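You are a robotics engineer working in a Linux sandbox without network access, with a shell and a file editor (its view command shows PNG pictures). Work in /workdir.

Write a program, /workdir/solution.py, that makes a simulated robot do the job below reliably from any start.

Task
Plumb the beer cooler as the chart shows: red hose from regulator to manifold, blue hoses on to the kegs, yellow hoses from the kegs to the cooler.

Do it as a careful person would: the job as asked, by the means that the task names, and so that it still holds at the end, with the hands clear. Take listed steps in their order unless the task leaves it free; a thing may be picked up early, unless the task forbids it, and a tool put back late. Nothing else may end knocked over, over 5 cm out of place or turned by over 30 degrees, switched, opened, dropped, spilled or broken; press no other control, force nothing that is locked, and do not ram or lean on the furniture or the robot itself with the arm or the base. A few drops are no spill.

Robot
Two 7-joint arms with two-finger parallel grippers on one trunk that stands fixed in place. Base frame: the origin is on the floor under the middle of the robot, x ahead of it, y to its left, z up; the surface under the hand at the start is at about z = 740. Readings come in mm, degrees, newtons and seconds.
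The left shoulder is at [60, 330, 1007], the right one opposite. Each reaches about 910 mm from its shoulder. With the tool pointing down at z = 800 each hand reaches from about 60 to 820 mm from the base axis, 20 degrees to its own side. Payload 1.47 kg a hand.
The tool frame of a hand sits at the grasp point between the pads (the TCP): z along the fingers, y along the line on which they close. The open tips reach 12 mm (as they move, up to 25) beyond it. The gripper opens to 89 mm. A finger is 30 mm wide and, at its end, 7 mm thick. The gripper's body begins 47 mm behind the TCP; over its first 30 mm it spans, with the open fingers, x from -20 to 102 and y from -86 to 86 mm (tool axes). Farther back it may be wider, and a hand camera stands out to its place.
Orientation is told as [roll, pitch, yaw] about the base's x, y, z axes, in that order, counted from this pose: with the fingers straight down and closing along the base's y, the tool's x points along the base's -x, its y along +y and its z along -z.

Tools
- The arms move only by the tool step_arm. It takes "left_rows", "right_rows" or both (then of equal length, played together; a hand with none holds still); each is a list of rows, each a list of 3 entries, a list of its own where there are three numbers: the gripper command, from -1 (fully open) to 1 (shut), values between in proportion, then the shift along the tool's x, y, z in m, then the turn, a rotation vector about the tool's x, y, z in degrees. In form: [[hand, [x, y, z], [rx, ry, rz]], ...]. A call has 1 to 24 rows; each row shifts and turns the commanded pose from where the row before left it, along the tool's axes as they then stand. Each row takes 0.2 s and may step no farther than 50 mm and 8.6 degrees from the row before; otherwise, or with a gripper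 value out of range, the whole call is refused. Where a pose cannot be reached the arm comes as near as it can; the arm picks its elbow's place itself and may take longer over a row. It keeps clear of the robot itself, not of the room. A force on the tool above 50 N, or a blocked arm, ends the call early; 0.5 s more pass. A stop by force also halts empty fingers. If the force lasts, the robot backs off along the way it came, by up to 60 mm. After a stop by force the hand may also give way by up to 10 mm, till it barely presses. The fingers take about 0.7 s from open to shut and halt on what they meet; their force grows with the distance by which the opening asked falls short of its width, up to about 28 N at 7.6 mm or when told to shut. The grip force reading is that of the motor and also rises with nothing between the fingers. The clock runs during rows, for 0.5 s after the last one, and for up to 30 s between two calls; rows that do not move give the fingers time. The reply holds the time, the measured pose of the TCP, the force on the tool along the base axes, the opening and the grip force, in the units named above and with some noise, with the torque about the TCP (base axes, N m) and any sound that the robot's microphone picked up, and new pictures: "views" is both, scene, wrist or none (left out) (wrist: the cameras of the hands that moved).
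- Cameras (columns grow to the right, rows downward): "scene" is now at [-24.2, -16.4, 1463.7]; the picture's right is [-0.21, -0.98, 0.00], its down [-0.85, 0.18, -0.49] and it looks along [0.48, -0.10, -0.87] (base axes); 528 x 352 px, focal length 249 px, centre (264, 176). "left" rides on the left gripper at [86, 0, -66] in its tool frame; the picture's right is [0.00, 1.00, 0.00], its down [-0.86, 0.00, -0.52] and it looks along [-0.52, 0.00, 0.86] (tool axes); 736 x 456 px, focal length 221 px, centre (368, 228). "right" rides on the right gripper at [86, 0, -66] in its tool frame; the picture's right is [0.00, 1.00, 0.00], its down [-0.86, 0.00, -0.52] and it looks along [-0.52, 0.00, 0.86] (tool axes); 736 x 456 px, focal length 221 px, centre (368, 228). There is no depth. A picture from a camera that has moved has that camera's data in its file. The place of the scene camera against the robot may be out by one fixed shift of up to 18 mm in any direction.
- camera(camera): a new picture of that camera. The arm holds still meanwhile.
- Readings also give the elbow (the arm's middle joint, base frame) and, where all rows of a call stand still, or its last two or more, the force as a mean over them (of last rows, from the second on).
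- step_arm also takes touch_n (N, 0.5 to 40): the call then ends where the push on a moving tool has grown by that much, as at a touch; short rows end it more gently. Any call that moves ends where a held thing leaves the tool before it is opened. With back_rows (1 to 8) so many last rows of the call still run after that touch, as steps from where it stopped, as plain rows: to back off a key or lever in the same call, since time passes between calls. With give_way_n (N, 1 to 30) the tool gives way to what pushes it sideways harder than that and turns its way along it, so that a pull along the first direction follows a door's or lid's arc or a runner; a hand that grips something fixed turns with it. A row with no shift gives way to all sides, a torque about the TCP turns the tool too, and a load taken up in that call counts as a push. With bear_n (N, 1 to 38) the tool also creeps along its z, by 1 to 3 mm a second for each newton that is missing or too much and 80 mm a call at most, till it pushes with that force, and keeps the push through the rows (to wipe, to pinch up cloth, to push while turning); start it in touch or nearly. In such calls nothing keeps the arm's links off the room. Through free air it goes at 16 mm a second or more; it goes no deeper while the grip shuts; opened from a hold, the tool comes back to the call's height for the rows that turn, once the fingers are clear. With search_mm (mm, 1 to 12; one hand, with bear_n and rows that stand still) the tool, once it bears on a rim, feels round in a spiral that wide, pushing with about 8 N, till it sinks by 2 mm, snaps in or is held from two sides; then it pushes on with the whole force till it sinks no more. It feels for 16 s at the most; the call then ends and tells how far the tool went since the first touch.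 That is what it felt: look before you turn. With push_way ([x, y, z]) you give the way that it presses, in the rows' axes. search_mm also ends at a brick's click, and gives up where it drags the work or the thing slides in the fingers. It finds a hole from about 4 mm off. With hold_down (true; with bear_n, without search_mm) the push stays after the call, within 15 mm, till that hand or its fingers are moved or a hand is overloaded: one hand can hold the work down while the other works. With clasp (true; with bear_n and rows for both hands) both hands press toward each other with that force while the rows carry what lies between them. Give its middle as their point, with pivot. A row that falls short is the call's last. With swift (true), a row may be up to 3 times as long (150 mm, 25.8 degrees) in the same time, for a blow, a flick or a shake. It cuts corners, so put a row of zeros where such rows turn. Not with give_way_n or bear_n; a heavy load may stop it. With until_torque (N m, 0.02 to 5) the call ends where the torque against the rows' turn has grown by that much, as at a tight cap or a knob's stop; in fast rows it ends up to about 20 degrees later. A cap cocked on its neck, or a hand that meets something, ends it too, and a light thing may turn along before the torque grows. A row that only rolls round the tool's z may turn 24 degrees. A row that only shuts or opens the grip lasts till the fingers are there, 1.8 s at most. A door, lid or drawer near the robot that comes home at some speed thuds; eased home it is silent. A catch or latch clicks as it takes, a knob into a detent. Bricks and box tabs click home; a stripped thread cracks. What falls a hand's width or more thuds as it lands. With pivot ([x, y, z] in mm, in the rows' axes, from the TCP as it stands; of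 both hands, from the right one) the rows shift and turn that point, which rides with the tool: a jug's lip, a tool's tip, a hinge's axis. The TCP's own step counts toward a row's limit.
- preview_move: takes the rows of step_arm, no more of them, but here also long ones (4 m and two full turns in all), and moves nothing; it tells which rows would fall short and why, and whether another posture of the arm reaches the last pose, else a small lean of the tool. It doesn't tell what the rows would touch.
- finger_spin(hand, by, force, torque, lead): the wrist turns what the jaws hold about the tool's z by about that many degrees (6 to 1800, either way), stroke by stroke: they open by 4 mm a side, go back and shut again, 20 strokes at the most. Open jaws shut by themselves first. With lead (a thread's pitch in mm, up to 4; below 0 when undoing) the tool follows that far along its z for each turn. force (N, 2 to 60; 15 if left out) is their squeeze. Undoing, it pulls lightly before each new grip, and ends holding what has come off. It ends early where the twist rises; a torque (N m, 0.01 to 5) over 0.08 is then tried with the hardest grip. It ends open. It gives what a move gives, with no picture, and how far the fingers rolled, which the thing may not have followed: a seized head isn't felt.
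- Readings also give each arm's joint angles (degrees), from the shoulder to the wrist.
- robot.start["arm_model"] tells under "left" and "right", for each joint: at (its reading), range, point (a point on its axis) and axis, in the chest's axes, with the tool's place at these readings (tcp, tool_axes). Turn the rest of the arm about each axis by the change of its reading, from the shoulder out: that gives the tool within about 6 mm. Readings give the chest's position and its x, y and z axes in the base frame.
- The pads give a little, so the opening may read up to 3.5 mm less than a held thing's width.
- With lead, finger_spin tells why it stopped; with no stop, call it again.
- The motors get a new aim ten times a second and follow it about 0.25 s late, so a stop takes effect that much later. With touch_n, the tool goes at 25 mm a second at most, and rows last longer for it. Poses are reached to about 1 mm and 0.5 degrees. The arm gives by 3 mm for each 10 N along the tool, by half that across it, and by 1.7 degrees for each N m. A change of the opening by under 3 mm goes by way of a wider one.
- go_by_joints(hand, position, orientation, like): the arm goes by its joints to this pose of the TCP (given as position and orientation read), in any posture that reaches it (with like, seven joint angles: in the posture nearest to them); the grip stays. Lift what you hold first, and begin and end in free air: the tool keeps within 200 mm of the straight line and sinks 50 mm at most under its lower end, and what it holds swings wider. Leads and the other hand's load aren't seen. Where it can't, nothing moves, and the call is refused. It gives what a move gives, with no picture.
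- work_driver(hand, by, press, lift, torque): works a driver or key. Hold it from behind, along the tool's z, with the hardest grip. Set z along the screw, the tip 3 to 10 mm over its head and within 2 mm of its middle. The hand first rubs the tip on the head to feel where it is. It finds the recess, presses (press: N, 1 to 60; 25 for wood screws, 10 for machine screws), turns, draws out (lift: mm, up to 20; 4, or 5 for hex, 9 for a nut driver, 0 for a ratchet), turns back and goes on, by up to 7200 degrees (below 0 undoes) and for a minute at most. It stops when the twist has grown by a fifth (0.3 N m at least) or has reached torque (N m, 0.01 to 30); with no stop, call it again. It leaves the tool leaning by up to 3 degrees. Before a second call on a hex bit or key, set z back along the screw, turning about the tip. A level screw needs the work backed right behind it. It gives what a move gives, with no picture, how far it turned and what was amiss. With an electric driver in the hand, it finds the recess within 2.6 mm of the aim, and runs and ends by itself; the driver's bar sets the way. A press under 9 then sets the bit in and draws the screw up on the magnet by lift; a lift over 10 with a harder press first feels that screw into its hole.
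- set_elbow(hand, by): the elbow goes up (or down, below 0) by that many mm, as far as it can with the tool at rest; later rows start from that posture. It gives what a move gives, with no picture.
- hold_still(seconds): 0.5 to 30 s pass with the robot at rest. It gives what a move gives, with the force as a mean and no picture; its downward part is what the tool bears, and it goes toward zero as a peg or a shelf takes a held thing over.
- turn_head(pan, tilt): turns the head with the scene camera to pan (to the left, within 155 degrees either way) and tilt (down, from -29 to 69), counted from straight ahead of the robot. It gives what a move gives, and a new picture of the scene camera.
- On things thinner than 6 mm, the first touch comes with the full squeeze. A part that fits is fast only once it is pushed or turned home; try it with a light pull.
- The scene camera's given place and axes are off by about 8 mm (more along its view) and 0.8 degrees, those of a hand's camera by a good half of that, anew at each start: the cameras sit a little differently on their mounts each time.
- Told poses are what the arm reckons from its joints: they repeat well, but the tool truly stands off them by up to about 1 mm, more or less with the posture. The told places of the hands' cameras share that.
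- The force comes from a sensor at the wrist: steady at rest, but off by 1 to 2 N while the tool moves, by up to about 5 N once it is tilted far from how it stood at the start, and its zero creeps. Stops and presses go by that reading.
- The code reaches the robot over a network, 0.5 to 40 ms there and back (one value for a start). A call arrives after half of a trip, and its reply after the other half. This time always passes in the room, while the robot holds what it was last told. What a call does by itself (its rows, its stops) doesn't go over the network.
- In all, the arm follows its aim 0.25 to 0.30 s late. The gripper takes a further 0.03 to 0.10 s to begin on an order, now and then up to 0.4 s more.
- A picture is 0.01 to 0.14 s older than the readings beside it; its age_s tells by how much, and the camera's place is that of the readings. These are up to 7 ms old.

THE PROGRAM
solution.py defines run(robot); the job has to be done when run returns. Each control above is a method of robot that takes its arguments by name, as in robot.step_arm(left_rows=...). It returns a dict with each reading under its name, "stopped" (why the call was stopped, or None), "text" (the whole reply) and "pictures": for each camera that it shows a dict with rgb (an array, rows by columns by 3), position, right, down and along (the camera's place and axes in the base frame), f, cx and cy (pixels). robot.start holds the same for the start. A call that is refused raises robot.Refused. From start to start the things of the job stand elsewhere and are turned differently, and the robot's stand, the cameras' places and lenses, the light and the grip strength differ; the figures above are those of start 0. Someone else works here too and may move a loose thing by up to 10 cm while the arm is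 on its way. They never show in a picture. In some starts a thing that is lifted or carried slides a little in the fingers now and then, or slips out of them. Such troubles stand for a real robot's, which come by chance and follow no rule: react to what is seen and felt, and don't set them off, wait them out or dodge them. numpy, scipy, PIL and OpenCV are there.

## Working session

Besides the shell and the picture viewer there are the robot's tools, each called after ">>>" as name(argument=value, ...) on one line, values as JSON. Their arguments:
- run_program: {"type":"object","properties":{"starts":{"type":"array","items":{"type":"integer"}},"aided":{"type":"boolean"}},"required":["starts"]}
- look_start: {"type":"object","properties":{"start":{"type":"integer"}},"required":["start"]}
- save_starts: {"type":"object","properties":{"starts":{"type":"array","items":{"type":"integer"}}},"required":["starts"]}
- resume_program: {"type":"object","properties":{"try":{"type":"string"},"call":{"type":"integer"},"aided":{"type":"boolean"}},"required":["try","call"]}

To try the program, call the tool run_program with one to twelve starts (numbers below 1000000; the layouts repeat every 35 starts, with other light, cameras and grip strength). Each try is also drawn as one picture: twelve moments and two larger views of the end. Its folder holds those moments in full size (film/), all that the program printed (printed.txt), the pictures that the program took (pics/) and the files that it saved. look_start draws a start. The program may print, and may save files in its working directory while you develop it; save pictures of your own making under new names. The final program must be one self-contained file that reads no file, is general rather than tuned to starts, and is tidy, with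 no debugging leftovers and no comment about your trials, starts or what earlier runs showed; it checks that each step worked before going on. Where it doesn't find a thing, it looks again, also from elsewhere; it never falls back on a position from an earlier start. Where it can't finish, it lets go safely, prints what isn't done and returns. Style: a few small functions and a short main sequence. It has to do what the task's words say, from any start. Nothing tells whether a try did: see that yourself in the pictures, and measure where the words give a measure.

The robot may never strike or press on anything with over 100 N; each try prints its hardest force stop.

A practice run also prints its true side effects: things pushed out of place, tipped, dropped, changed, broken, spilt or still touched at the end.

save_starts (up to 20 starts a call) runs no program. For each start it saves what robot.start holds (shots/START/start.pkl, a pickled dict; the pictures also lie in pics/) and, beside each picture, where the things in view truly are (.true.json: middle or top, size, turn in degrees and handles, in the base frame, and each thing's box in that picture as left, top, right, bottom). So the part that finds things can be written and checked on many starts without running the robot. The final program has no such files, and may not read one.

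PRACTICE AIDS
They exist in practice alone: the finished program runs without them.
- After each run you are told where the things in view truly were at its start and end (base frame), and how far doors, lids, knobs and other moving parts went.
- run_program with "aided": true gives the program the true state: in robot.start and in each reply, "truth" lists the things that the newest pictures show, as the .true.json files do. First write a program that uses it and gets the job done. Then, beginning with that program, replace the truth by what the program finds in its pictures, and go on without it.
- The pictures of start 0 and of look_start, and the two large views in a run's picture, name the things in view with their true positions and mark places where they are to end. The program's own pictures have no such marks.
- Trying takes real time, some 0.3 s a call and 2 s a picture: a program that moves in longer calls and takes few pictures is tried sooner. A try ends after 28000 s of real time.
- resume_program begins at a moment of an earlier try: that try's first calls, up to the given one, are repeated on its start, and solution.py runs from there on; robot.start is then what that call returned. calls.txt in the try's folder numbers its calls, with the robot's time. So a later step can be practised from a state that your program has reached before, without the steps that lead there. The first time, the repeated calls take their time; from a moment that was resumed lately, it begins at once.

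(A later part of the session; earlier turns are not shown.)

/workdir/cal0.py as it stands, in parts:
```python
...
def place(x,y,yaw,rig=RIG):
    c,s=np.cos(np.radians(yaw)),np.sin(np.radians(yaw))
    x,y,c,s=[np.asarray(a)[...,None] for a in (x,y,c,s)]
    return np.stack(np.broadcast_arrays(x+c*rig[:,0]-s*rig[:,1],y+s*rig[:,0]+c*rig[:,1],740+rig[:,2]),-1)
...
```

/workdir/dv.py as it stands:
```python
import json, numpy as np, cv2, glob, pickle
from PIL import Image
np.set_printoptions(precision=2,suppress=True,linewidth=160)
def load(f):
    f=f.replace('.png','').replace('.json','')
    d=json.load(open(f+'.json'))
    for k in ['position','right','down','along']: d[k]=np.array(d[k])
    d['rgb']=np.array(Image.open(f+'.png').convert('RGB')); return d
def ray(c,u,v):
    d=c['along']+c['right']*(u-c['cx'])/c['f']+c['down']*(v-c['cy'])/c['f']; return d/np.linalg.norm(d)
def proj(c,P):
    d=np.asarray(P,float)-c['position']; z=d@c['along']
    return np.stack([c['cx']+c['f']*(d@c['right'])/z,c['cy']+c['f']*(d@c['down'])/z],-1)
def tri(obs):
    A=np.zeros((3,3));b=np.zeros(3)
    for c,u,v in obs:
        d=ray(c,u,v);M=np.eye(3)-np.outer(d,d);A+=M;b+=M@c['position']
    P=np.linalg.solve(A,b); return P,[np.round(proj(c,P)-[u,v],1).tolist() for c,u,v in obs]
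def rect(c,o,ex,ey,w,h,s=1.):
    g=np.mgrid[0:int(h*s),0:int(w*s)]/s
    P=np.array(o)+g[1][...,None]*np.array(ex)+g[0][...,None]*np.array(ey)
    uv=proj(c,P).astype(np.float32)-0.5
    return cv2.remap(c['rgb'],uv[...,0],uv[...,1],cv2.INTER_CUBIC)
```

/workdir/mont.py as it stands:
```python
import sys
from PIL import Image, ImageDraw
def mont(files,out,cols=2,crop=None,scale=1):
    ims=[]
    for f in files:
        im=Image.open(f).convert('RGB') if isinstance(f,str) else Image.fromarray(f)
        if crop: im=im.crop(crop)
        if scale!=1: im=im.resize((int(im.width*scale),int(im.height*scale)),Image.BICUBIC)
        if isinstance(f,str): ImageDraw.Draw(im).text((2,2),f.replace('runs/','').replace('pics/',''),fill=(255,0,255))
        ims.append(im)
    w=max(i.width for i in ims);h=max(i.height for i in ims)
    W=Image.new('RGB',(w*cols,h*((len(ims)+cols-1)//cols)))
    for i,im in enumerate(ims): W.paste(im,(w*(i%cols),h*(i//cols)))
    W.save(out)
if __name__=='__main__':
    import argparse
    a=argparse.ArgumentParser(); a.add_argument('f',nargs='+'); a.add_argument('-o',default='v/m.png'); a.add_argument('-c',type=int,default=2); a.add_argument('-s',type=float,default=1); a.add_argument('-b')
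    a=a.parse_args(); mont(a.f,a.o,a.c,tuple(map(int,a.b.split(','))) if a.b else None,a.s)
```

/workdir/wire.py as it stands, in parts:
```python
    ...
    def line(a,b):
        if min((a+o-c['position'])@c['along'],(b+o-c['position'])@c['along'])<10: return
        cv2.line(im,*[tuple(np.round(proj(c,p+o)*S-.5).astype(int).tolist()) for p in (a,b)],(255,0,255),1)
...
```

>>> run_program(starts=[0], aided=true)

```text
start 0: the program ran to its end; ended at 136 s after 72 calls; force stops 0; side effects: set blue hose a is still touched; picture: runs/007_start0/film.png
truly, at the start (base frame, mm): red hose middle [382.0, 126.0, 748.0]; red hose plug middle [454.0, 31.0, 749.0], turned -87.0 degrees; red hose plug middle [431.0, 16.0, 748.0], turned -159.0 degrees; blue hose middle [401.0, 181.0, 744.0]; blue hose plug middle [356.0, 31.0, 748.0], turned 90.0 degrees; blue hose plug middle [380.0, 24.0, 748.0], turned 147.0 degrees; blue hose middle [285.0, 147.0, 744.0]; blue hose plug middle [289.0, -11.0, 748.0], turned 162.0 degrees; blue hose plug middle [331.0, -5.0, 748.0], turned 46.0 degrees; yellow hose middle [477.0, -326.0, 744.0]; yellow hose plug middle [412.0, -181.0, 748.0], turned 41.0 degrees; yellow hose plug middle [453.0, -170.0, 748.0], turned 141.0 degrees; yellow hose middle [347.0, -265.0, 744.0]; yellow hose plug middle [268.0, -127.0, 748.0], turned 47.0 degrees; yellow hose plug middle [307.0, -111.0, 748.0], turned 146.0 degrees
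truly, at the end (base frame, mm): red hose middle [413.0, 140.0, 748.0]; red hose plug middle [459.0, 34.0, 749.0], turned -56.0 degrees; red hose plug middle [430.0, 19.0, 748.0], turned 173.0 degrees; blue hose middle [402.0, 181.0, 744.0]; blue hose plug middle [356.0, 31.0, 748.0], turned 127.0 degrees; blue hose plug middle [380.0, 24.0, 748.0], turned 24.0 degrees; blue hose middle [525.0, 186.0, 865.0]; blue hose plug middle [418.0, 245.0, 980.0], turned -168.0 degrees; blue hose plug middle [365.0, 99.0, 754.0], turned -99.0 degrees; yellow hose middle [477.0, -326.0, 744.0]; yellow hose plug middle [412.0, -181.0, 748.0], turned 41.0 degrees; yellow hose plug middle [453.0, -170.0, 748.0], turned 141.0 degrees; yellow hose middle [347.0, -265.0, 744.0]; yellow hose plug middle [268.0, -127.0, 748.0], turned 47.0 degrees; yellow hose plug middle [307.0, -111.0, 748.0], turned 146.0 degrees
```

```bash
cd /workdir; D=$(ls -d runs/* | tail -1); grep -E "^(PV|TEST|RES|right)" $D/log.txt | cut -c1-250; grep STOP $D/log.txt | cut -c1-120| sort | uniq -c;  python3 mont.py $(ls $D/pics/*.png | tail -2)
```

```text
right go [ 330 -330 1000] -> [ 329.3 -330.3 1000.3] [0.1, 0.0, -0.1] F [-0.2  0.3  0. ] gap 88.9 [37.2, -48.6, -27.6, 145.9, -20.6, 79.9, -158.0] t 1.9
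PV 280 every row is in reach
PV 260 every row is in reach
PV 240 every row is in reach
PV 220 right hand would fall short: row 2 (row 2: joint 2, 4 at its end (1 is at the shoulder); short by 23.0 mm and 8.0 degrees; another posture of the arm reaches the last pose)
PV 200 right hand would fall short: row 2 (row 2: joint 2, 4 at its end (1 is at the shoulder); short by 44.0 mm and 15.0 degrees; no clear posture reaches the last pose from here; it does with the tool turned by [0.0, 30.0, 0.0] degrees about the ba
right go [ 330 -200 1000] -> [ 330.3 -200.2 1000. ] [-0.1, -0.2, -120.0] F [-0.1  0.  -0.2] gap 88.9 [15.8, -35.4, 8.0, 142.6, 4.8, 72.8, -39.1] t 5.6
right go [ 330 -200  900] -> [ 329.8 -199.8  899.7] [-0.1, 0.2, 90.0] F [-0.3 -0.1 -0.1] gap 88.9 [-16.2, -38.1, 40.8, 154.6, 27.6, 59.2, 93.0] t 9.9
PV [480, -241, 808] every row is in reach
PV [580, -241, 808] every row is in reach
PV [480, -340, 808] every row is in reach
PV [480, -509, 808] every row is in reach
PV [580, -459, 808] every row is in reach
right go [ 420 -241  850] -> [ 419.9 -240.   848.8] [0.1, 0.2, -0.1] F [-0.1  0.2 -0.1] gap 88.9 [-59.6, -25.5, 73.8, 145.0, 33.9, 48.1, 168.4] t 12.9
right go [ 330 -330 1000] -> [ 330.1 -330.3  999.9] [0.0, 0.1, 90.2] F [0.3 0.3 0.4] gap 88.9 [-26.7, -45.1, 20.3, 146.4, 14.5, 77.4, 74.5] t 16.0
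TEST 0 0 0 0
RES [482.1 194.2 808.8] [-0.4, -2.1, 179.8] [-1.5 -0.1 -0.3] 30.6 {'the left tool went since the first touch': [10.2, -0.2, 0.4], 'heard': 'snap'}
RES [([488.0, 195.0, 791.0], 88)]
RES pop
TEST 1.5 0 0 0
RES [482.  195.  808.1] [1.3, -1.7, 179.4] [-0.6 -0.3 -1.3] 37.1 {'the left tool went since the first touch': [10.4, 0.4, 0.4], 'heard': 'snap'}
RES [([488.0, 195.0, 790.0], 89)]
RES pop
TEST 3 0 0 0
RES [482.5 195.3 808.3] [2.1, -2.6, 179.1] [-0.1  0.1 -0.7] 44.2 {'the left tool went since the first touch': [14.9, -2.9, 0.3], 'heard': 'snap'}
RES [([488.0, 195.0, 790.0], 89)]
RES pop
TEST 0 1.5 0 0
RES [482.5 194.5 808.1] [0.1, -2.2, 179.9] [-0.9 -0.1 -0.7] 50.8 {'the left tool went since the first touch': [10.3, -0.1, 0.3], 'heard': 'snap'}
RES [([488.0, 195.0, 790.0], 89)]
RES pop
TEST 0 3 0 0
RES [482.9 194.7 808.3] [0.0, -2.7, 179.2] [-0.4 -0.1 -1.9] 57.2 {'the left tool went since the first touch': [13.7, -0.2, -0.8], 'heard': 'snap'}
RES [([488.0, 195.0, 790.0], 89)]
RES pop
TEST 0 -3 0 0
RES [482.9 194.5 807.8] [-0.1, -1.8, 179.9] [-0.4 -0.1 -1.3] 63.4 {'the left tool went since the first touch': [10.3, 0.0, 0.9], 'heard': 'snap'}
RES [([489.0, 195.0, 790.0], 90)]
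RES pop
TEST 3 4 0 0
RES [483.3 194.5 808.1] [-0.1, -3.0, 179.5] [-1.7  0.2  0. ] 71.6 {'the left tool went since the first touch': [15.4, -3.6, -2.9], 'heard': 'snap'}
RES [([488.0, 195.0, 790.0], 89)]
RES pop
TEST 0 0 5 0
RES [483.3 194.8 807.6] [0.4, -1.5, 179.7] [ 0.1 -0.5 -1.4] 79.3 {'the left tool went since the first touch': [12.2, 0.1, 3.1], 'heard': 'snap'}
RES [([488.0, 195.0, 790.0], 90)]
RES pop
TEST 0 0 -5 0
RES [479.7 194.5 810. ] [-0.1, -6.8, 179.9] [-1.2  0.2 -0.4] 85.5 {'the left tool went since the first touch': [5.4, -0.1, 0.6]}
RES [([483.0, 195.0, 792.0], 85)]
RES None
TEST 0 0 0 4
RES [479.7 192.7 808.6] [-0.9, -2.8, -176.9] [-0.7  0.3 -1.1] 92.4 {'the left tool went since the first touch': [6.5, 0.4, 1.3]}
RES [([485.0, 194.0, 791.0], 88)]
RES None
TEST 0 0 -12 0
RES [481.1 194.6 812.6] [-0.4, -14.2, -179.9] [-2.7  0.3 -0.3] 105.5 {'the left tool went since the first touch': [5.3, -0.2, -0.8]}
RES [([482.0, 195.0, 795.0], 79)]
RES None
TEST 0 0 12 0
RES [471.3 192.9 798.8] [0.3, 11.1, -177.2] [-16.1   0.6   4.1] 126.3 {'the left tool went since the first touch': [2.4, -1.6, -1.7]}
RES [([479.0, 194.0, 783.0], 106)]
RES None
     11 STOP stopped in row 4 (left hand): it sank and bears again, or is held from two sides; the commanded pose is now the mea
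```

View /workdir/v/m.png

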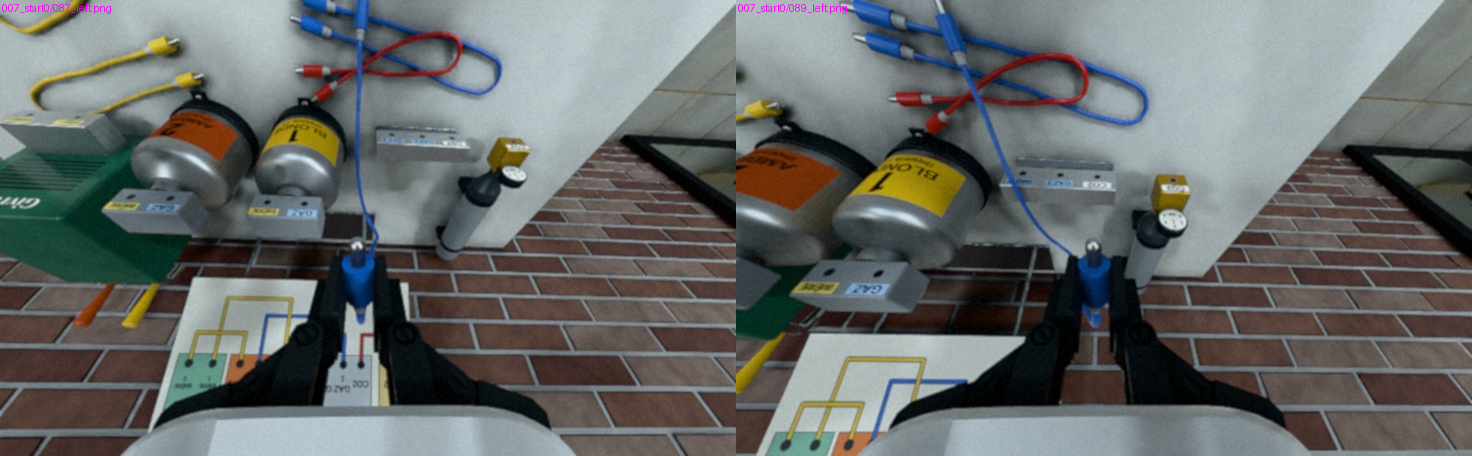

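```bash
cd /workdir
cat > p1_base.py <<'EOF'
"""Plumbs the beer cooler: finds each hose with the hand cameras and pushes its plugs home.

Lengths are in mm and angles in degrees. Once the equipment has been found, all poses are in
its frame: the origin is on the table before keg 1, x points into the sockets and z up.
"""
import itertools
from collections import namedtuple

import cv2
import numpy as np
from numpy.linalg import inv, norm
from scipy.optimize import least_squares
from scipy.spatial import cKDTree
from scipy.spatial.transform import Rotation

# The chart, in an order in which no finished hose hangs before a socket that is still free.
CHART = [("red", "regulator", "manifold CO2"),
         ("blue", "manifold GAZ 2", "keg 2 GAZ"),
         ("blue", "manifold GAZ 1", "keg 1 GAZ"),
         ("yellow", "cooler 1", "keg 1 BIERE"),
         ("yellow", "cooler 2", "keg 2 BIERE")]
SOCKETS = {"regulator": (0, 350, 50), "manifold CO2": (0, 245, 50),
           "manifold GAZ 1": (0, 195, 50), "manifold GAZ 2": (0, 145, 50),
           "keg 1 GAZ": (28, 24, 188), "keg 1 BIERE": (28, -24, 188),
           "keg 2 GAZ": (28, -146, 188), "keg 2 BIERE": (28, -194, 188),
           "cooler 1": (0, -341, 50), "cooler 2": (0, -409, 50)}
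# Solids are boxes with rounded edges: low corner, high corner, radius added all round.
FIXTURES = {"regulator": ((0, 330, 30), (40, 370, 76), 0),
            "gauge": ((20, 330, 76), (36, 370, 120), 0),
            "bottle": ((70, 350, 50), (260, 350, 50), 32),
            "manifold": ((0, 122, 30), (30, 268, 76), 0),
            "manifold foot": ((4, 122, 0), (55, 268, 30), 0),
            "keg 1": ((54, 0, 0), (54, 0, 115), 64),
            "keg 2": ((54, -170, 0), (54, -170, 115), 64),
            "lug 1": ((-27, -10, 0), (-10, 10, 6), 0),
            "lug 2": ((-27, -180, 0), (-10, -160, 6), 0),
            "coupler 1": ((28, -46, 172), (72, 46, 214), 0),
            "coupler 2": ((28, -216, 172), (72, -124, 214), 0),
            "cooler block": ((0, -435, 30), (50, -315, 76), 0),
            "cooler": ((45, -465, 0), (230, -285, 225), 0),
            "chart": ((150, -180, 220), (260, 180, 480), 0)}
HOSE_LENGTH = {"red": 380, "blue": 520, "yellow": 520}
HOSE_RADIUS, BARREL_RADIUS = 3.0, 8.0
# Places along a plug's axis, counted from the middle of its coloured barrel.
TAIL, BARREL_BACK, BARREL_FRONT, TIP = -24.5, -14.0, 14.0, 28.5
FINGERTIP = 25.0
TABLE_HEIGHT = 740.0
SAFE_HEIGHT = 275.0


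# ---------------------------------------------------------------- geometry

def pose(place=(0, 0, 0), turn=(0, 0, 0)):
    """A 4 x 4 pose from a place and [roll, pitch, yaw]."""
    matrix = np.eye(4)
    matrix[:3, :3] = Rotation.from_euler("xyz", turn, degrees=True).as_matrix()
    matrix[:3, 3] = place
    return matrix


def tool(place, turn=(0, 0, 0)):
    """A tool pose; with no turn the fingers point down."""
    return pose(place, turn) @ np.diag([-1, 1, -1, 1])


def shifted(matrix, x=0, y=0, z=0):
    return pose((x, y, z)) @ matrix


def place_of(matrix):
    return matrix[:3, 3]


def apart(a, b):
    return norm(place_of(a) - place_of(b))


def transform(matrix, points):
    return np.asarray(points) @ matrix[:3, :3].T + place_of(matrix)


def unit(vectors):
    return vectors / (norm(vectors, axis=-1, keepdims=True) + 1e-9)


def bearing(vector):
    return np.degrees(np.arctan2(vector[1], vector[0]))


def wrap(angle, middle=0):
    return (angle - middle + 180) % 360 - 180 + middle


def turn_between(a, b):
    """The rotation vector, in the axes of a, that turns a into b."""
    return Rotation.from_matrix(a[:3, :3].T @ b[:3, :3]).as_rotvec(degrees=True)


def blend(a, b, share):
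    matrix = pose(place_of(a) + share * (place_of(b) - place_of(a)))
    turn = Rotation.from_rotvec(share * turn_between(a, b), degrees=True)
    matrix[:3, :3] = a[:3, :3] @ turn.as_matrix()
    return matrix


def turned(matrix, turn, about):
    """The pose turned by [roll, pitch, yaw] about a point."""
    return pose(about, turn) @ pose(-np.asarray(about)) @ matrix


def distance_to(solids, points):
    """Signed distance from each point to the nearest solid."""
    nearest = np.full(np.shape(points)[:-1], np.inf)
    for low, high, radius in solids:
        out = np.maximum(np.subtract(low, points), np.subtract(points, high))
        nearest = np.minimum(nearest, norm(out.clip(0), axis=-1) + out.max(-1).clip(None, 0) - radius)
    return nearest


def lattice(solid, count=2):
    """Points spread through a solid's box."""
    low, high, radius = solid
    spans = np.linspace(np.subtract(low, radius), np.add(high, radius), count).T
    return np.array(list(itertools.product(*spans)))


def gripper_solids(gap):
    """The gripper in its tool frame: two fingertips, then fingers, links, body, wrist, camera."""
    half = gap / 2
    parts = [((-15, half, 6), (15, half + 7, FINGERTIP)), ((-16, half, -22), (16, half + 13, 6)),
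             ((-16, half, -36), (16, half + 26, -14)), ((-16, 8, -47), (16, half + 44, -32))]
    pairs = [((x0, min(s * y0, s * y1), z0), (x1, max(s * y0, s * y1), z1), 0)
             for (x0, y0, z0), (x1, y1, z1) in parts for s in (1, -1)]
    return pairs + [((-25, -52, -110), (25, 52, -47), 0), ((-40, -44, -300), (40, 44, -110), 0),
                    ((25, -14, -110), (66, 14, -80), 0), ((66, -14, -110), (102, 14, -50), 0)]
EOF
cat > p2_vision.py <<'EOF'


# ---------------------------------------------------------------- pictures

TOOL_IN_CAMERA = inv(np.array([[0, -.856, -.517, 86.4], [1, 0, 0, 0],
                               [0, -.517, .856, -66.4], [0, 0, 0, 1]]))


def tints(rgb):
    """How much each pixel has of each colour, from 0 to 1, whatever the light."""
    image = rgb.astype(np.float32)
    light = image.min(axis=2)
    r, g, b = np.moveaxis(image / np.median(image[light >= np.quantile(light, .7)], axis=0), 2, 0)
    scale = np.maximum(np.maximum(r, g), b) + .12
    raw = {"red": r - np.maximum(1.3 * g, b), "blue": np.minimum(b - r, 2 * (b - g)),
           "yellow": np.minimum(r, 1.25 * g) - 1.1 * b - (r - 1.4 * g).clip(0),
           "orange": np.minimum(1.2 * (r - 1.3 * g), 3 * (g - b)),
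           "green": np.minimum(g - r, 4 * (g - b))}
    return {name: ((value / scale - .12) / .5).clip(0, 1) for name, value in raw.items()}


class Camera:
    """A hand camera at the moment of a picture, with its mounting error taken out."""

    def __init__(self, picture, frame=np.eye(4), mount=np.eye(4)):
        told = np.eye(4)
        told[:3] = np.column_stack([picture[k] for k in ("right", "down", "along", "position")])
        self.picture, self.tool = picture, frame @ told @ TOOL_IN_CAMERA
        self.place, self.inward = place_of(frame @ told @ mount), inv(frame @ told @ mount)

    def pixel_size(self, points):
        return transform(self.inward, points)[..., 2] / self.picture["f"]

    def pixels(self, points):
        local = transform(self.inward, points)
        centre = np.array([self.picture["cx"], self.picture["cy"]]) - .5
        return local[..., :2] / local[..., 2:].clip(1) * self.picture["f"] + centre

    def rays(self, columns, rows):
        local = [columns + .5 - self.picture["cx"], rows + .5 - self.picture["cy"],
                 np.full(len(rows), self.picture["f"])]
        return np.column_stack(local) @ self.inward[:3, :3]

    def sample(self, image, points, outside=0):
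        """The image's values where the points appear in it."""
        pixels = self.pixels(points).clip(-9, 9999).astype(np.float32)
        values = cv2.remap(image, pixels.reshape(-1, *pixels.shape[-2:]), None, cv2.INTER_LINEAR,
                           borderValue=outside)
        return values.reshape(pixels.shape[:-1])

    def uncovered(self, solids, frame=np.eye(4)):
        """A mask that is 0 where the solids appear and 1 elsewhere."""
        mask = np.ones(self.picture["rgb"].shape[:2], np.float32)
        for low, high, radius in solids:
            ring = [radius * pose(turn=(0, 0, yaw))[:3, 0] for yaw in range(0, 360, 20)]
            points = (lattice((low, high, 0))[:, None] + ring).reshape(-1, 3)
            outline = self.pixels(transform(frame, points)).round().astype(np.int32)
            cv2.fillConvexPoly(mask, cv2.convexHull(outline), 0)
        return cv2.erode(mask, np.ones((3, 3)))


class View(Camera):
    """A picture with, for each hose colour, where it shows and where it could be told."""

    def __init__(self, picture, frame, mount, gap):
        super().__init__(picture, frame, mount)
        self.tint = tints(picture["rgb"])
        free = self.uncovered(gripper_solids(gap)[:8], self.tool)
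        free[int(self.pixels(transform(self.tool, (20, 0, -47)))[1]):] = 0
        alike = {"red": ["keg 2"], "blue": [], "yellow": ["keg 1", "regulator"]}
        self.known = {colour: free * self.uncovered([FIXTURES[name] for name in names])
                      for colour, names in alike.items()}


# ---------------------------------------------------------------- finding the equipment

def dark_spots(rgb):
    """High near small round dark spots, such as the sockets."""
    grey, best = np.log(rgb.max(axis=2).astype(np.float32) + 15), 0
    for size in (1.5, 2.5, 4):
        smooth = cv2.GaussianBlur(grey, (0, 0), size)
        xx, yy, xy = (cv2.Sobel(smooth, -1, *d) * size ** 2 / 4 for d in ((2, 0), (0, 2), (1, 1)))
        best = np.maximum(best, (xx + yy) / 2 - np.hypot((xx - yy) / 2, xy))
    return cv2.GaussianBlur(cv2.dilate((5 * best).clip(0, 1), np.ones((7, 7))), (0, 0), 2)


def rough_rig(pictures):
    """The equipment's [x, y, z, yaw] in the base frame, or None if it is not in the pictures."""
    marks = {"spots": list(SOCKETS.values()),
             "yellow": [(12, y, z) for y in (-42, 42) for z in (60, 90)] + [(10, 350, 76)],
             "orange": [(12, y, z) for y in (-212, -128) for z in (60, 90)],
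             "green": [(50, y, z) for y in (-450, -300) for z in (110, 190)]}
    places = np.stack(np.meshgrid(np.arange(350., 800, 4), np.arange(-300., 300, 4)), -1)
    places = np.insert(places, 2, TABLE_HEIGHT, axis=2).reshape(-1, 1, 3)
    seen = [(Camera(p), dict(tints(p["rgb"]), spots=dark_spots(p["rgb"]))) for p in pictures]
    best, rig = 1.2, None
    for yaw in np.arange(-12, 12.1, 1.5):
        score = sum(camera.sample(maps[name], places + transform(pose(turn=(0, 0, yaw)), points)).mean(1)
                    for camera, maps in seen for name, points in marks.items()) / len(seen)
        if score.max() > best:
            best, rig = score.max(), np.append(places[score.argmax(), 0], yaw)
    return rig


def find_hole(camera, socket, reach):
    """The pixel of the hole within reach mm of where the socket is expected, or None."""
    def face(half):
        z, y = np.mgrid[-3 * half:3 * half + 1, -3 * half:3 * half + 1] / 3
        return np.stack([0 * y, y, z], -1)
    disc = cv2.GaussianBlur((norm(face(8), axis=-1) > 3.6).astype(np.float32), (0, 0), 2.5)
    patch = camera.sample(camera.picture["rgb"].mean(2, np.float32), face(reach + 8) + socket)
    match = cv2.matchTemplate(patch, disc, cv2.TM_CCOEFF_NORMED)
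    if patch.std() < 2 or match[2:-2, 2:-2].max() < max(.8, match.max()):
        return None
    peak = (match - match.max() + .03).clip(0)
    return camera.pixels(socket + np.tensordot(peak, face(reach)) / peak.sum())


def fit_rig(shots, rig):
    """Fits the equipment's place and both camera mounts to the holes in (hand index, picture).

    Returns the base's pose in the equipment's frame and the mounts, or None if the fit is poor.
    """
    def unpack(v):
        return inv(pose(v[:3], (0, 0, v[3]))), [pose(m[:3], m[3:]) for m in v[4:].reshape(2, 6)]

    def cameras(v):
        frame, mounts = unpack(v)
        return [Camera(picture, frame, mounts[hand]) for hand, picture in shots]

    def errors(v):
        expected = [camera.pixels(sockets) for camera in cameras(v)]
        return np.concatenate([expected[i][j] - pixel for i, j, pixel in holes] + [.3 * (v - start) / spread])

    sockets = np.array(list(SOCKETS.values()), float)
    values = start = np.append(rig, np.zeros(12))
    spread = np.array([20, 20, .5, 3] + 2 * [6, 6, 6, .5, .5, .5])
    for reach in (18, 10, 5):
        holes = [(i, j, pixel) for i, camera in enumerate(cameras(values))
                 for j, socket in enumerate(sockets)
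                 if (pixel := find_hole(camera, socket, reach)) is not None]
        values = least_squares(errors, values, loss="soft_l1", f_scale=.5).x
    misses = norm(errors(values)[:2 * len(holes)].reshape(-1, 2), axis=1)
    good = [(shots[i][0], j) for (i, j, _), miss in zip(holes, misses) if miss < 1]
    enough = all(sum(hand == side for hand, _ in good) >= 15 for side in (0, 1))
    return unpack(values) if enough and len({j for _, j in good}) == len(sockets) else None


# ---------------------------------------------------------------- finding hoses and plugs

def hose_cloud(views, colour):
    """Points [x, y, z, radius] along the middle of all that has this colour in the views."""
    widths = []
    for view in views:
        mask = (view.tint[colour] > .5).astype(np.uint8)
        mask = cv2.morphologyEx(mask, cv2.MORPH_CLOSE, np.ones((2, 2)), anchor=(0, 0), iterations=0)
        widths.append(cv2.distanceTransform(mask, cv2.DIST_L2, 5))
    heights, found = np.arange(3., 215, 2), []
    for view, width in zip(views, widths):
        ridge = (width > 1) & (width > cv2.dilate(width, np.ones((3, 3))) - .3)
        rows, columns = np.nonzero(ridge * view.known[colour])
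        _, spaced = np.unique(rows // 3 * 999 + columns // 3, return_index=True)
        rays = view.rays(columns[spaced], rows[spaced])
        rays = rays[unit(rays)[:, 2] < -.3]
        if not len(rays):
            continue
        points = view.place + rays[:, None] * ((heights - view.place[2]) / rays[:, 2:])[..., None]
        radii = np.array([v.sample(w, points) * v.pixel_size(points) for v, w in zip(views, widths)])
        known = np.array([v.sample(v.known[colour], points) > .9 for v in views])
        agreed = np.where(known, (radii / radii[views.index(view)].clip(2)).clip(0, 1), .7)
        score = (agreed.mean(0) + agreed.min(0)) / 2 - .1 * (heights / 20).clip(0, 1)
        score[(known.sum(0) < 2) | (points[..., 0] > 120)] = 0
        best = np.arange(len(rays)), score.argmax(1)
        radius = np.where(known, radii, BARREL_RADIUS).min(0).clip(HOSE_RADIUS, BARREL_RADIUS)
        found.append(np.column_stack([points[best], radius[best]])[score[best] > .5])
    cloud = np.vstack(found + [np.empty((0, 4))])
    cloud = cloud[distance_to(FIXTURES.values(), cloud[:, :3]) > 2]
    return cloud[cKDTree(cloud[:, :3]).query_ball_point(cloud[:, :3], 6, return_length=True) >= 3]


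def plug_errors(view, colour, plugs):
    """How the picture differs from drawings of plugs at these poses, and where it can tell."""
    along, across = (grid.ravel() for grid in np.mgrid[-40:33:1.5, -12:12.1:1.5])
    centre, axis = plugs[:, None, :3, 3], plugs[:, None, :3, 0]
    side = np.cross(axis, view.place - centre)
    slant = (((view.place - centre) * axis).sum(-1) - along) / norm(side, axis=-1).clip(1)
    blur = 1 + 2 * view.pixel_size(centre).clip(0)

    def cover(back, front, radius):
        bulge = abs(slant) * np.sqrt((radius ** 2 - across ** 2).clip(0))
        ends = (np.minimum(along - back, front - along) + bulge) / np.hypot(1, slant)
        return (ends / blur + .5).clip(0, 1) * ((radius - abs(across)) / blur + .5).clip(0, 1)

    hose, collar = cover(-99, TAIL, HOSE_RADIUS), cover(TAIL, BARREL_BACK, 5)
    barrel, pin = cover(BARREL_BACK, BARREL_FRONT, BARREL_RADIUS), cover(BARREL_FRONT, TIP, 3)
    from_front = (barrel + (1 - barrel) * hose * (1 - collar)) * (1 - pin)
    from_behind = hose + (1 - hose) * barrel * (1 - collar)
    points = centre + along[:, None] * axis + across[:, None] * unit(side)
    known = view.sample(view.known[colour], points)
    weight = .5 + .5 * np.maximum(np.maximum(barrel, collar), pin)
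    drawing = np.where(slant > 0, from_front, from_behind)
    return known * weight * (drawing - view.sample(view.tint[colour], points)), known


def misfit(views, colour, plugs):
    """For each pose, near 0 if the views show a plug there and about 1 if they show nothing."""
    errors, known = zip(*(plug_errors(view, colour, np.array(plugs)) for view in views))
    return (3 * np.square(errors).mean(2).sum(0) + .05) / (np.mean(known, 2).sum(0) + .05)


def fit_plug(views, colour, guess, spread=(20, 20, 20, 20, 60)):
    """The plug pose that matches the views, near the guess by [x, y, z, pitch, yaw] of spread."""
    def moved(v):
        return guess @ pose(v[:3], (0, *v[3:]))

    def errors(values):
        plugs = np.array([moved(v) for v in values])
        return np.hstack([plug_errors(view, colour, plugs)[0] for view in views] + [values / spread])

    values, steps = np.zeros(5), np.diag([.3, .3, .3, 1, 1])
    for _ in range(15):
        now, *others = errors(np.vstack([values, values + steps, values - steps]))
        slopes = np.subtract(others[:5], others[5:]).T / (2 * steps.diagonal())
        change = np.linalg.lstsq(slopes, -now, rcond=None)[0]
        values += change
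        if norm(change) < .05:
            break
    return moved(values)


def upright(place, axis):
    """The pose without roll whose x lies along the axis."""
    return pose(place, (0, -np.degrees(np.arcsin(unit(axis)[2])), bearing(axis)))


def home_pose(socket):
    return pose(np.subtract(SOCKETS[socket], (BARREL_FRONT, 0, 0)))


def find_plugs(views, colour, cloud):
    """The poses of the plugs of this colour, the clearest first."""
    turns = [pose(turn=(0, pitch, yaw)) for pitch in (0, -30, 30, 60) for yaw in range(0, 360, 20)]
    seeds, fits = [], []
    for point in sorted(cloud[cloud[:, 3] > 5.3], key=lambda point: -point[3]):
        if len(seeds) < 24 and all(norm(point[:3] - seed) > 8 for seed in seeds):
            seeds.append(point[:3])
    for seed in seeds:
        guesses = [shifted(turn, *seed) for turn in turns]
        guess = guesses[misfit(views, colour, guesses).argmin()]
        fits.append(fit_plug(views, colour, guess))
        fits.append(fit_plug(views, colour, fits[-1] @ pose(turn=(0, 0, 180))))
    plugs, core = [], [(x, 0, 0) for x in (-18, -9, 0, 9, 18)]
    for error, plug in sorted(((misfit(views, colour, [f])[0], f) for f in fits), key=lambda f: f[0]):
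        if error < .2 and all(cKDTree(transform(other, core)).query(transform(plug, core))[0].min() > 9
                              for other in plugs):
            plugs.append(upright(place_of(plug), plug[:3, 0]))
    return plugs[:2 * sum(line[0] == colour for line in CHART)]


def trace_hose(views, colour, plug, others):
    """Follows the hose from a plug by beam search.

    Returns the best path as far as it is clear, and for each other plug the cost and the path
    of the best way of the right length to it.
    """
    step, length, random = 6, HOSE_LENGTH[colour], np.random.default_rng(0)
    maps = [np.where(view.known[colour], cv2.GaussianBlur(view.tint[colour], (0, 0), 1), .7)
            .astype(np.float32) for view in views]
    paths = transform(plug, [[(TAIL + step, 0, 0), (TAIL, 0, 0)]])
    costs, clear, ways = np.zeros(1), paths[0], [(np.inf, None)] * len(others)
    for count in range(1, int(1.1 * length / step)):
        heading = unit(paths[:, -1] - paths[:, -2])[:, None]
        options = unit(heading + random.normal(size=(len(paths), 24, 3)) * np.linspace(0, .4, 24)[:, None])
        points = paths[:, -1:] + step * options
        gaps = 1 - np.mean([view.sample(m, points, .7) for view, m in zip(views, maps)], 0)
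        total = (costs[:, None] + gaps + np.square(options - heading).sum(-1)
                 + .1 * (HOSE_RADIUS - points[..., 2]).clip(0, 3)).ravel()
        order, points = total.argsort(), points.reshape(-1, 3)
        _, first = np.unique((points[order] // 2.5) @ (1, 1e3, 1e6), return_index=True)
        keep = order[np.sort(first)[:500]]
        paths, costs = np.concatenate([paths[keep // 24], points[keep, None]], 1), total[keep]
        if costs[0] < 2 + .3 * count and gaps.ravel()[keep[0]] < .25:
            clear = paths[0]
        for i, other in enumerate(others):
            miss = norm(paths[:, -2:] - transform(other, [(TAIL - step, 0, 0), (TAIL, 0, 0)]), axis=-1)
            arrival = (costs / count * length / step + (miss.max(1) - 4).clip(0)
                       + ((count * step - length) / 8) ** 2)
            if arrival.min() < ways[i][0]:
                ways[i] = arrival.min(), paths[arrival.argmin()]
    return clear, ways
EOF
cat > t_vis.py <<'EOF'
import sys,time,pickle,json
exec(open('p1_base.py').read()+open('p2_vision.py').read())
np.set_printoptions(precision=2,suppress=True,linewidth=170)
for s in [0,4,9,12,18,19,25,28]:
    log=pickle.load(open(f'runs/004_start{s}/log.pkl','rb'))
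    pics=[r['pictures'][r['side']] for r in log]
    t=time.time(); rig=rough_rig([pics[0],pics[9]]); t1=time.time()
    r=fit_rig([(i//9,pics[i]) for i in range(18) if i%9 in (0,1,2,3,5,6)],rig)
    frame,mounts=r; print(s,rig,inv(frame)[:3,3],round(bearing(frame[0]),2),round(t1-t,1),round(time.time()-t1,1))
    th=json.load(open(f'shots/{s}/pics/000_scene.true.json'))['things']
    for col in HOSE_LENGTH:
        k=9*(col=='yellow'); t=time.time()
        views=[View(pics[k+i],frame,mounts[k//9],0) for i in (0,5,8,1)]
        cloud=hose_cloud(views,col); t1=time.time(); plugs=find_plugs(views,col,cloud); t2=time.time()
        T=transform(frame,[t['centre'] for t in th if t['name']==col+' hose plug'])
        print(' ',col,len(cloud),(cloud[:,2]>25).sum(),'t',round(t1-t,1),round(t2-t1,1),'mis',misfit(views,col,plugs) if plugs else None,'err',np.array([norm(T-transform(p,(2,0,0)),axis=1).min() for p in plugs]))
        if plugs:
            c,w=trace_hose(views,col,plugs[0],plugs[1:]); print('     ',len(c)*6,[(round(a,1),len(b)*6-12) for a,b in w],round(time.time()-t2,1))
EOF
python3 t_vis.py | sed 's/np.float64//g'; python3 -c "
from dv import *
a,b=load('runs/007_start0/pics/087_left'),load('runs/007_start0/pics/089_left')
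print(tri([(a,192,279),(b,75,335)]))"
```

```text
0 [494.   -8.  740.    1.5] [499.8   -1.31 739.78] -0.26 1.1 2.8
  red 291 0 t 0.2 1.0 mis [0.12 0.18] err [1.69 8.04]
      414 [((36.8), 408)] 0.3
  blue 1116 0 t 0.2 1.7 mis [0.03 0.03 0.04 0.04] err [1.7  2.46 1.94 2.89]
      576 [((93.8), 516), ((117.1), 516), ((17.7), 528)] 0.5
  yellow 797 1 t 0.2 2.2 mis [0.03 0.03 0.03 0.04] err [0.84 1.84 1.04 1.48]
      576 [((152.1), 504), ((190.4), 504), ((26.2), 522)] 0.5
4 [598. -48. 740.   0.] [599.54 -50.47 740.29] 0.05 1.0 2.7
  red 105 0 t 0.1 1.3 mis [0.04 0.04] err [1.94 1.64]
      12 [((26.9), 384)] 0.3
  blue 1217 1 t 0.2 3.5 mis [0.03 0.04 0.04 0.09] err [1.15 1.42 2.41 7.71]
      576 [((41.8), 552), ((21.1), 540), ((69.6), 540)] 0.5
  yellow 968 0 t 0.2 3.4 mis [0.02 0.02 0.03 0.04] err [1.13 0.66 0.21 0.89]
      576 [((94.1), 540), ((56.4), 498), ((29.1), 504)] 0.5
9 [498.  -96.  740.    1.5] [498.66 -99.99 739.81] -0.05 1.0 2.6
  red 191 0 t 0.2 0.9 mis [0.06 0.06] err [1.54 1.17]
      12 [((30.7), 390)] 0.4
  blue 1038 3 t 0.2 1.7 mis [0.03 0.04 0.04 0.1 ] err [1.26 2.63 1.71 5.76]
      576 [((73.6), 504), ((19.5), 540), ((122.7), 504)] 0.5
  yellow 618 22 t 0.2 1.7 mis [0.04 0.05 0.05 0.06] err [1.88 1.95 2.04 3.94]
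      294 [((139.9), 498), ((121.1), 498), ((139.2), 510)] 0.5
12 [490.   96.  740.    1.5] [499.05 100.21 739.92] 0.01 1.0 2.8
  red 112 6 t 0.2 0.2 mis [0.13] err [6.7]
      12 [] 0.3
  blue 473 0 t 0.2 1.3 mis [0.03 0.03 0.04] err [0.25 0.93 3.01]
      474 [((68.1), 528), ((111.9), 534)] 0.5
  yellow 1079 3 t 0.2 1.5 mis [0.05 0.05 0.07 0.08] err [0.34 0.71 5.63 5.14]
      576 [((22.5), 534), ((184.6), 522), ((226.5), 522)] 0.5
18 [598.  96. 740.   0.] [599.57  99.5  739.94] -0.03 0.9 2.0
  red 284 0 t 0.1 1.0 mis [0.04 0.04] err [1.57 1.86]
      198 [((25.2), 384)] 0.3
  blue 1200 25 t 0.2 2.2 mis [0.02 0.02 0.03 0.03] err [0.61 0.36 0.9  1.16]
      576 [((16.6), 528), ((169.3), 492), ((138.4), 492)] 0.4
  yellow 871 31 t 0.2 2.2 mis [0.03 0.03 0.03 0.03] err [0.69 0.64 0.57 1.09]
      12 [((36.2), 522), ((211.6), 534), ((171.0), 534)] 0.5
19 [506.  -96.  740.   -1.5] [499.47 -99.55 740.45] 0.04 1.1 2.7
  red 202 0 t 0.2 0.2 mis [0.17] err [2.25]
      12 [] 0.3
  blue 949 8 t 0.2 2.4 mis [0.06 0.1  0.12 0.12] err [ 2.41  4.99  9.86 10.36]
      12 [((41.7), 540), ((88.3), 528), ((130.4), 528)] 0.4
  yellow 442 0 t 0.2 1.4 mis [0.06 0.07 0.12] err [ 3.98  0.65 11.07]
      576 [((20.7), 522), ((141.1), 522)] 0.5
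25 [602. -48. 740.   0.] [599.85 -50.4  740.98] 0.03 1.0 2.7
  red 200 0 t 0.1 0.9 mis [0.05 0.19] err [2.26 5.89]
      12 [((51.5), 402)] 0.3
  blue 1212 3 t 0.3 2.6 mis [0.02 0.03 0.04 0.04] err [1.58 1.46 0.49 1.9 ]
      576 [((19.0), 528), ((120.8), 534), ((143.8), 534)] 0.5
  yellow 1051 0 t 0.4 2.5 mis [0.02 0.03 0.03 0.04] err [1.17 1.23 1.53 1.74]
      420 [((117.8), 522), ((262.1), 534), ((297.7), 528)] 0.5
28 [602.  48. 740.   0.] [599.67  49.11 740.49] -0.05 1.0 2.7
  red 56 0 t 0.1 1.1 mis [0.06 0.07] err [3.52 4.89]
      12 [((37.2), 384)] 0.3
  blue 886 2 t 0.2 4.1 mis [0.02 0.02 0.03 0.03] err [2.64 2.52 2.24 1.77]
      576 [((23.4), 522), ((250.5), 534), ((286.6), 534)] 0.5
  yellow 999 3 t 0.2 2.1 mis [0.03 0.03 0.04 0.04] err [1.35 0.96 0.96 0.34]
      522 [((123.3), 540), ((44.1), 510), ((73.4), 510)] 0.5
(array([ 743.88, -236.22,  938.78]), [[0.3, 0.5], [-0.3, -0.5]])
```

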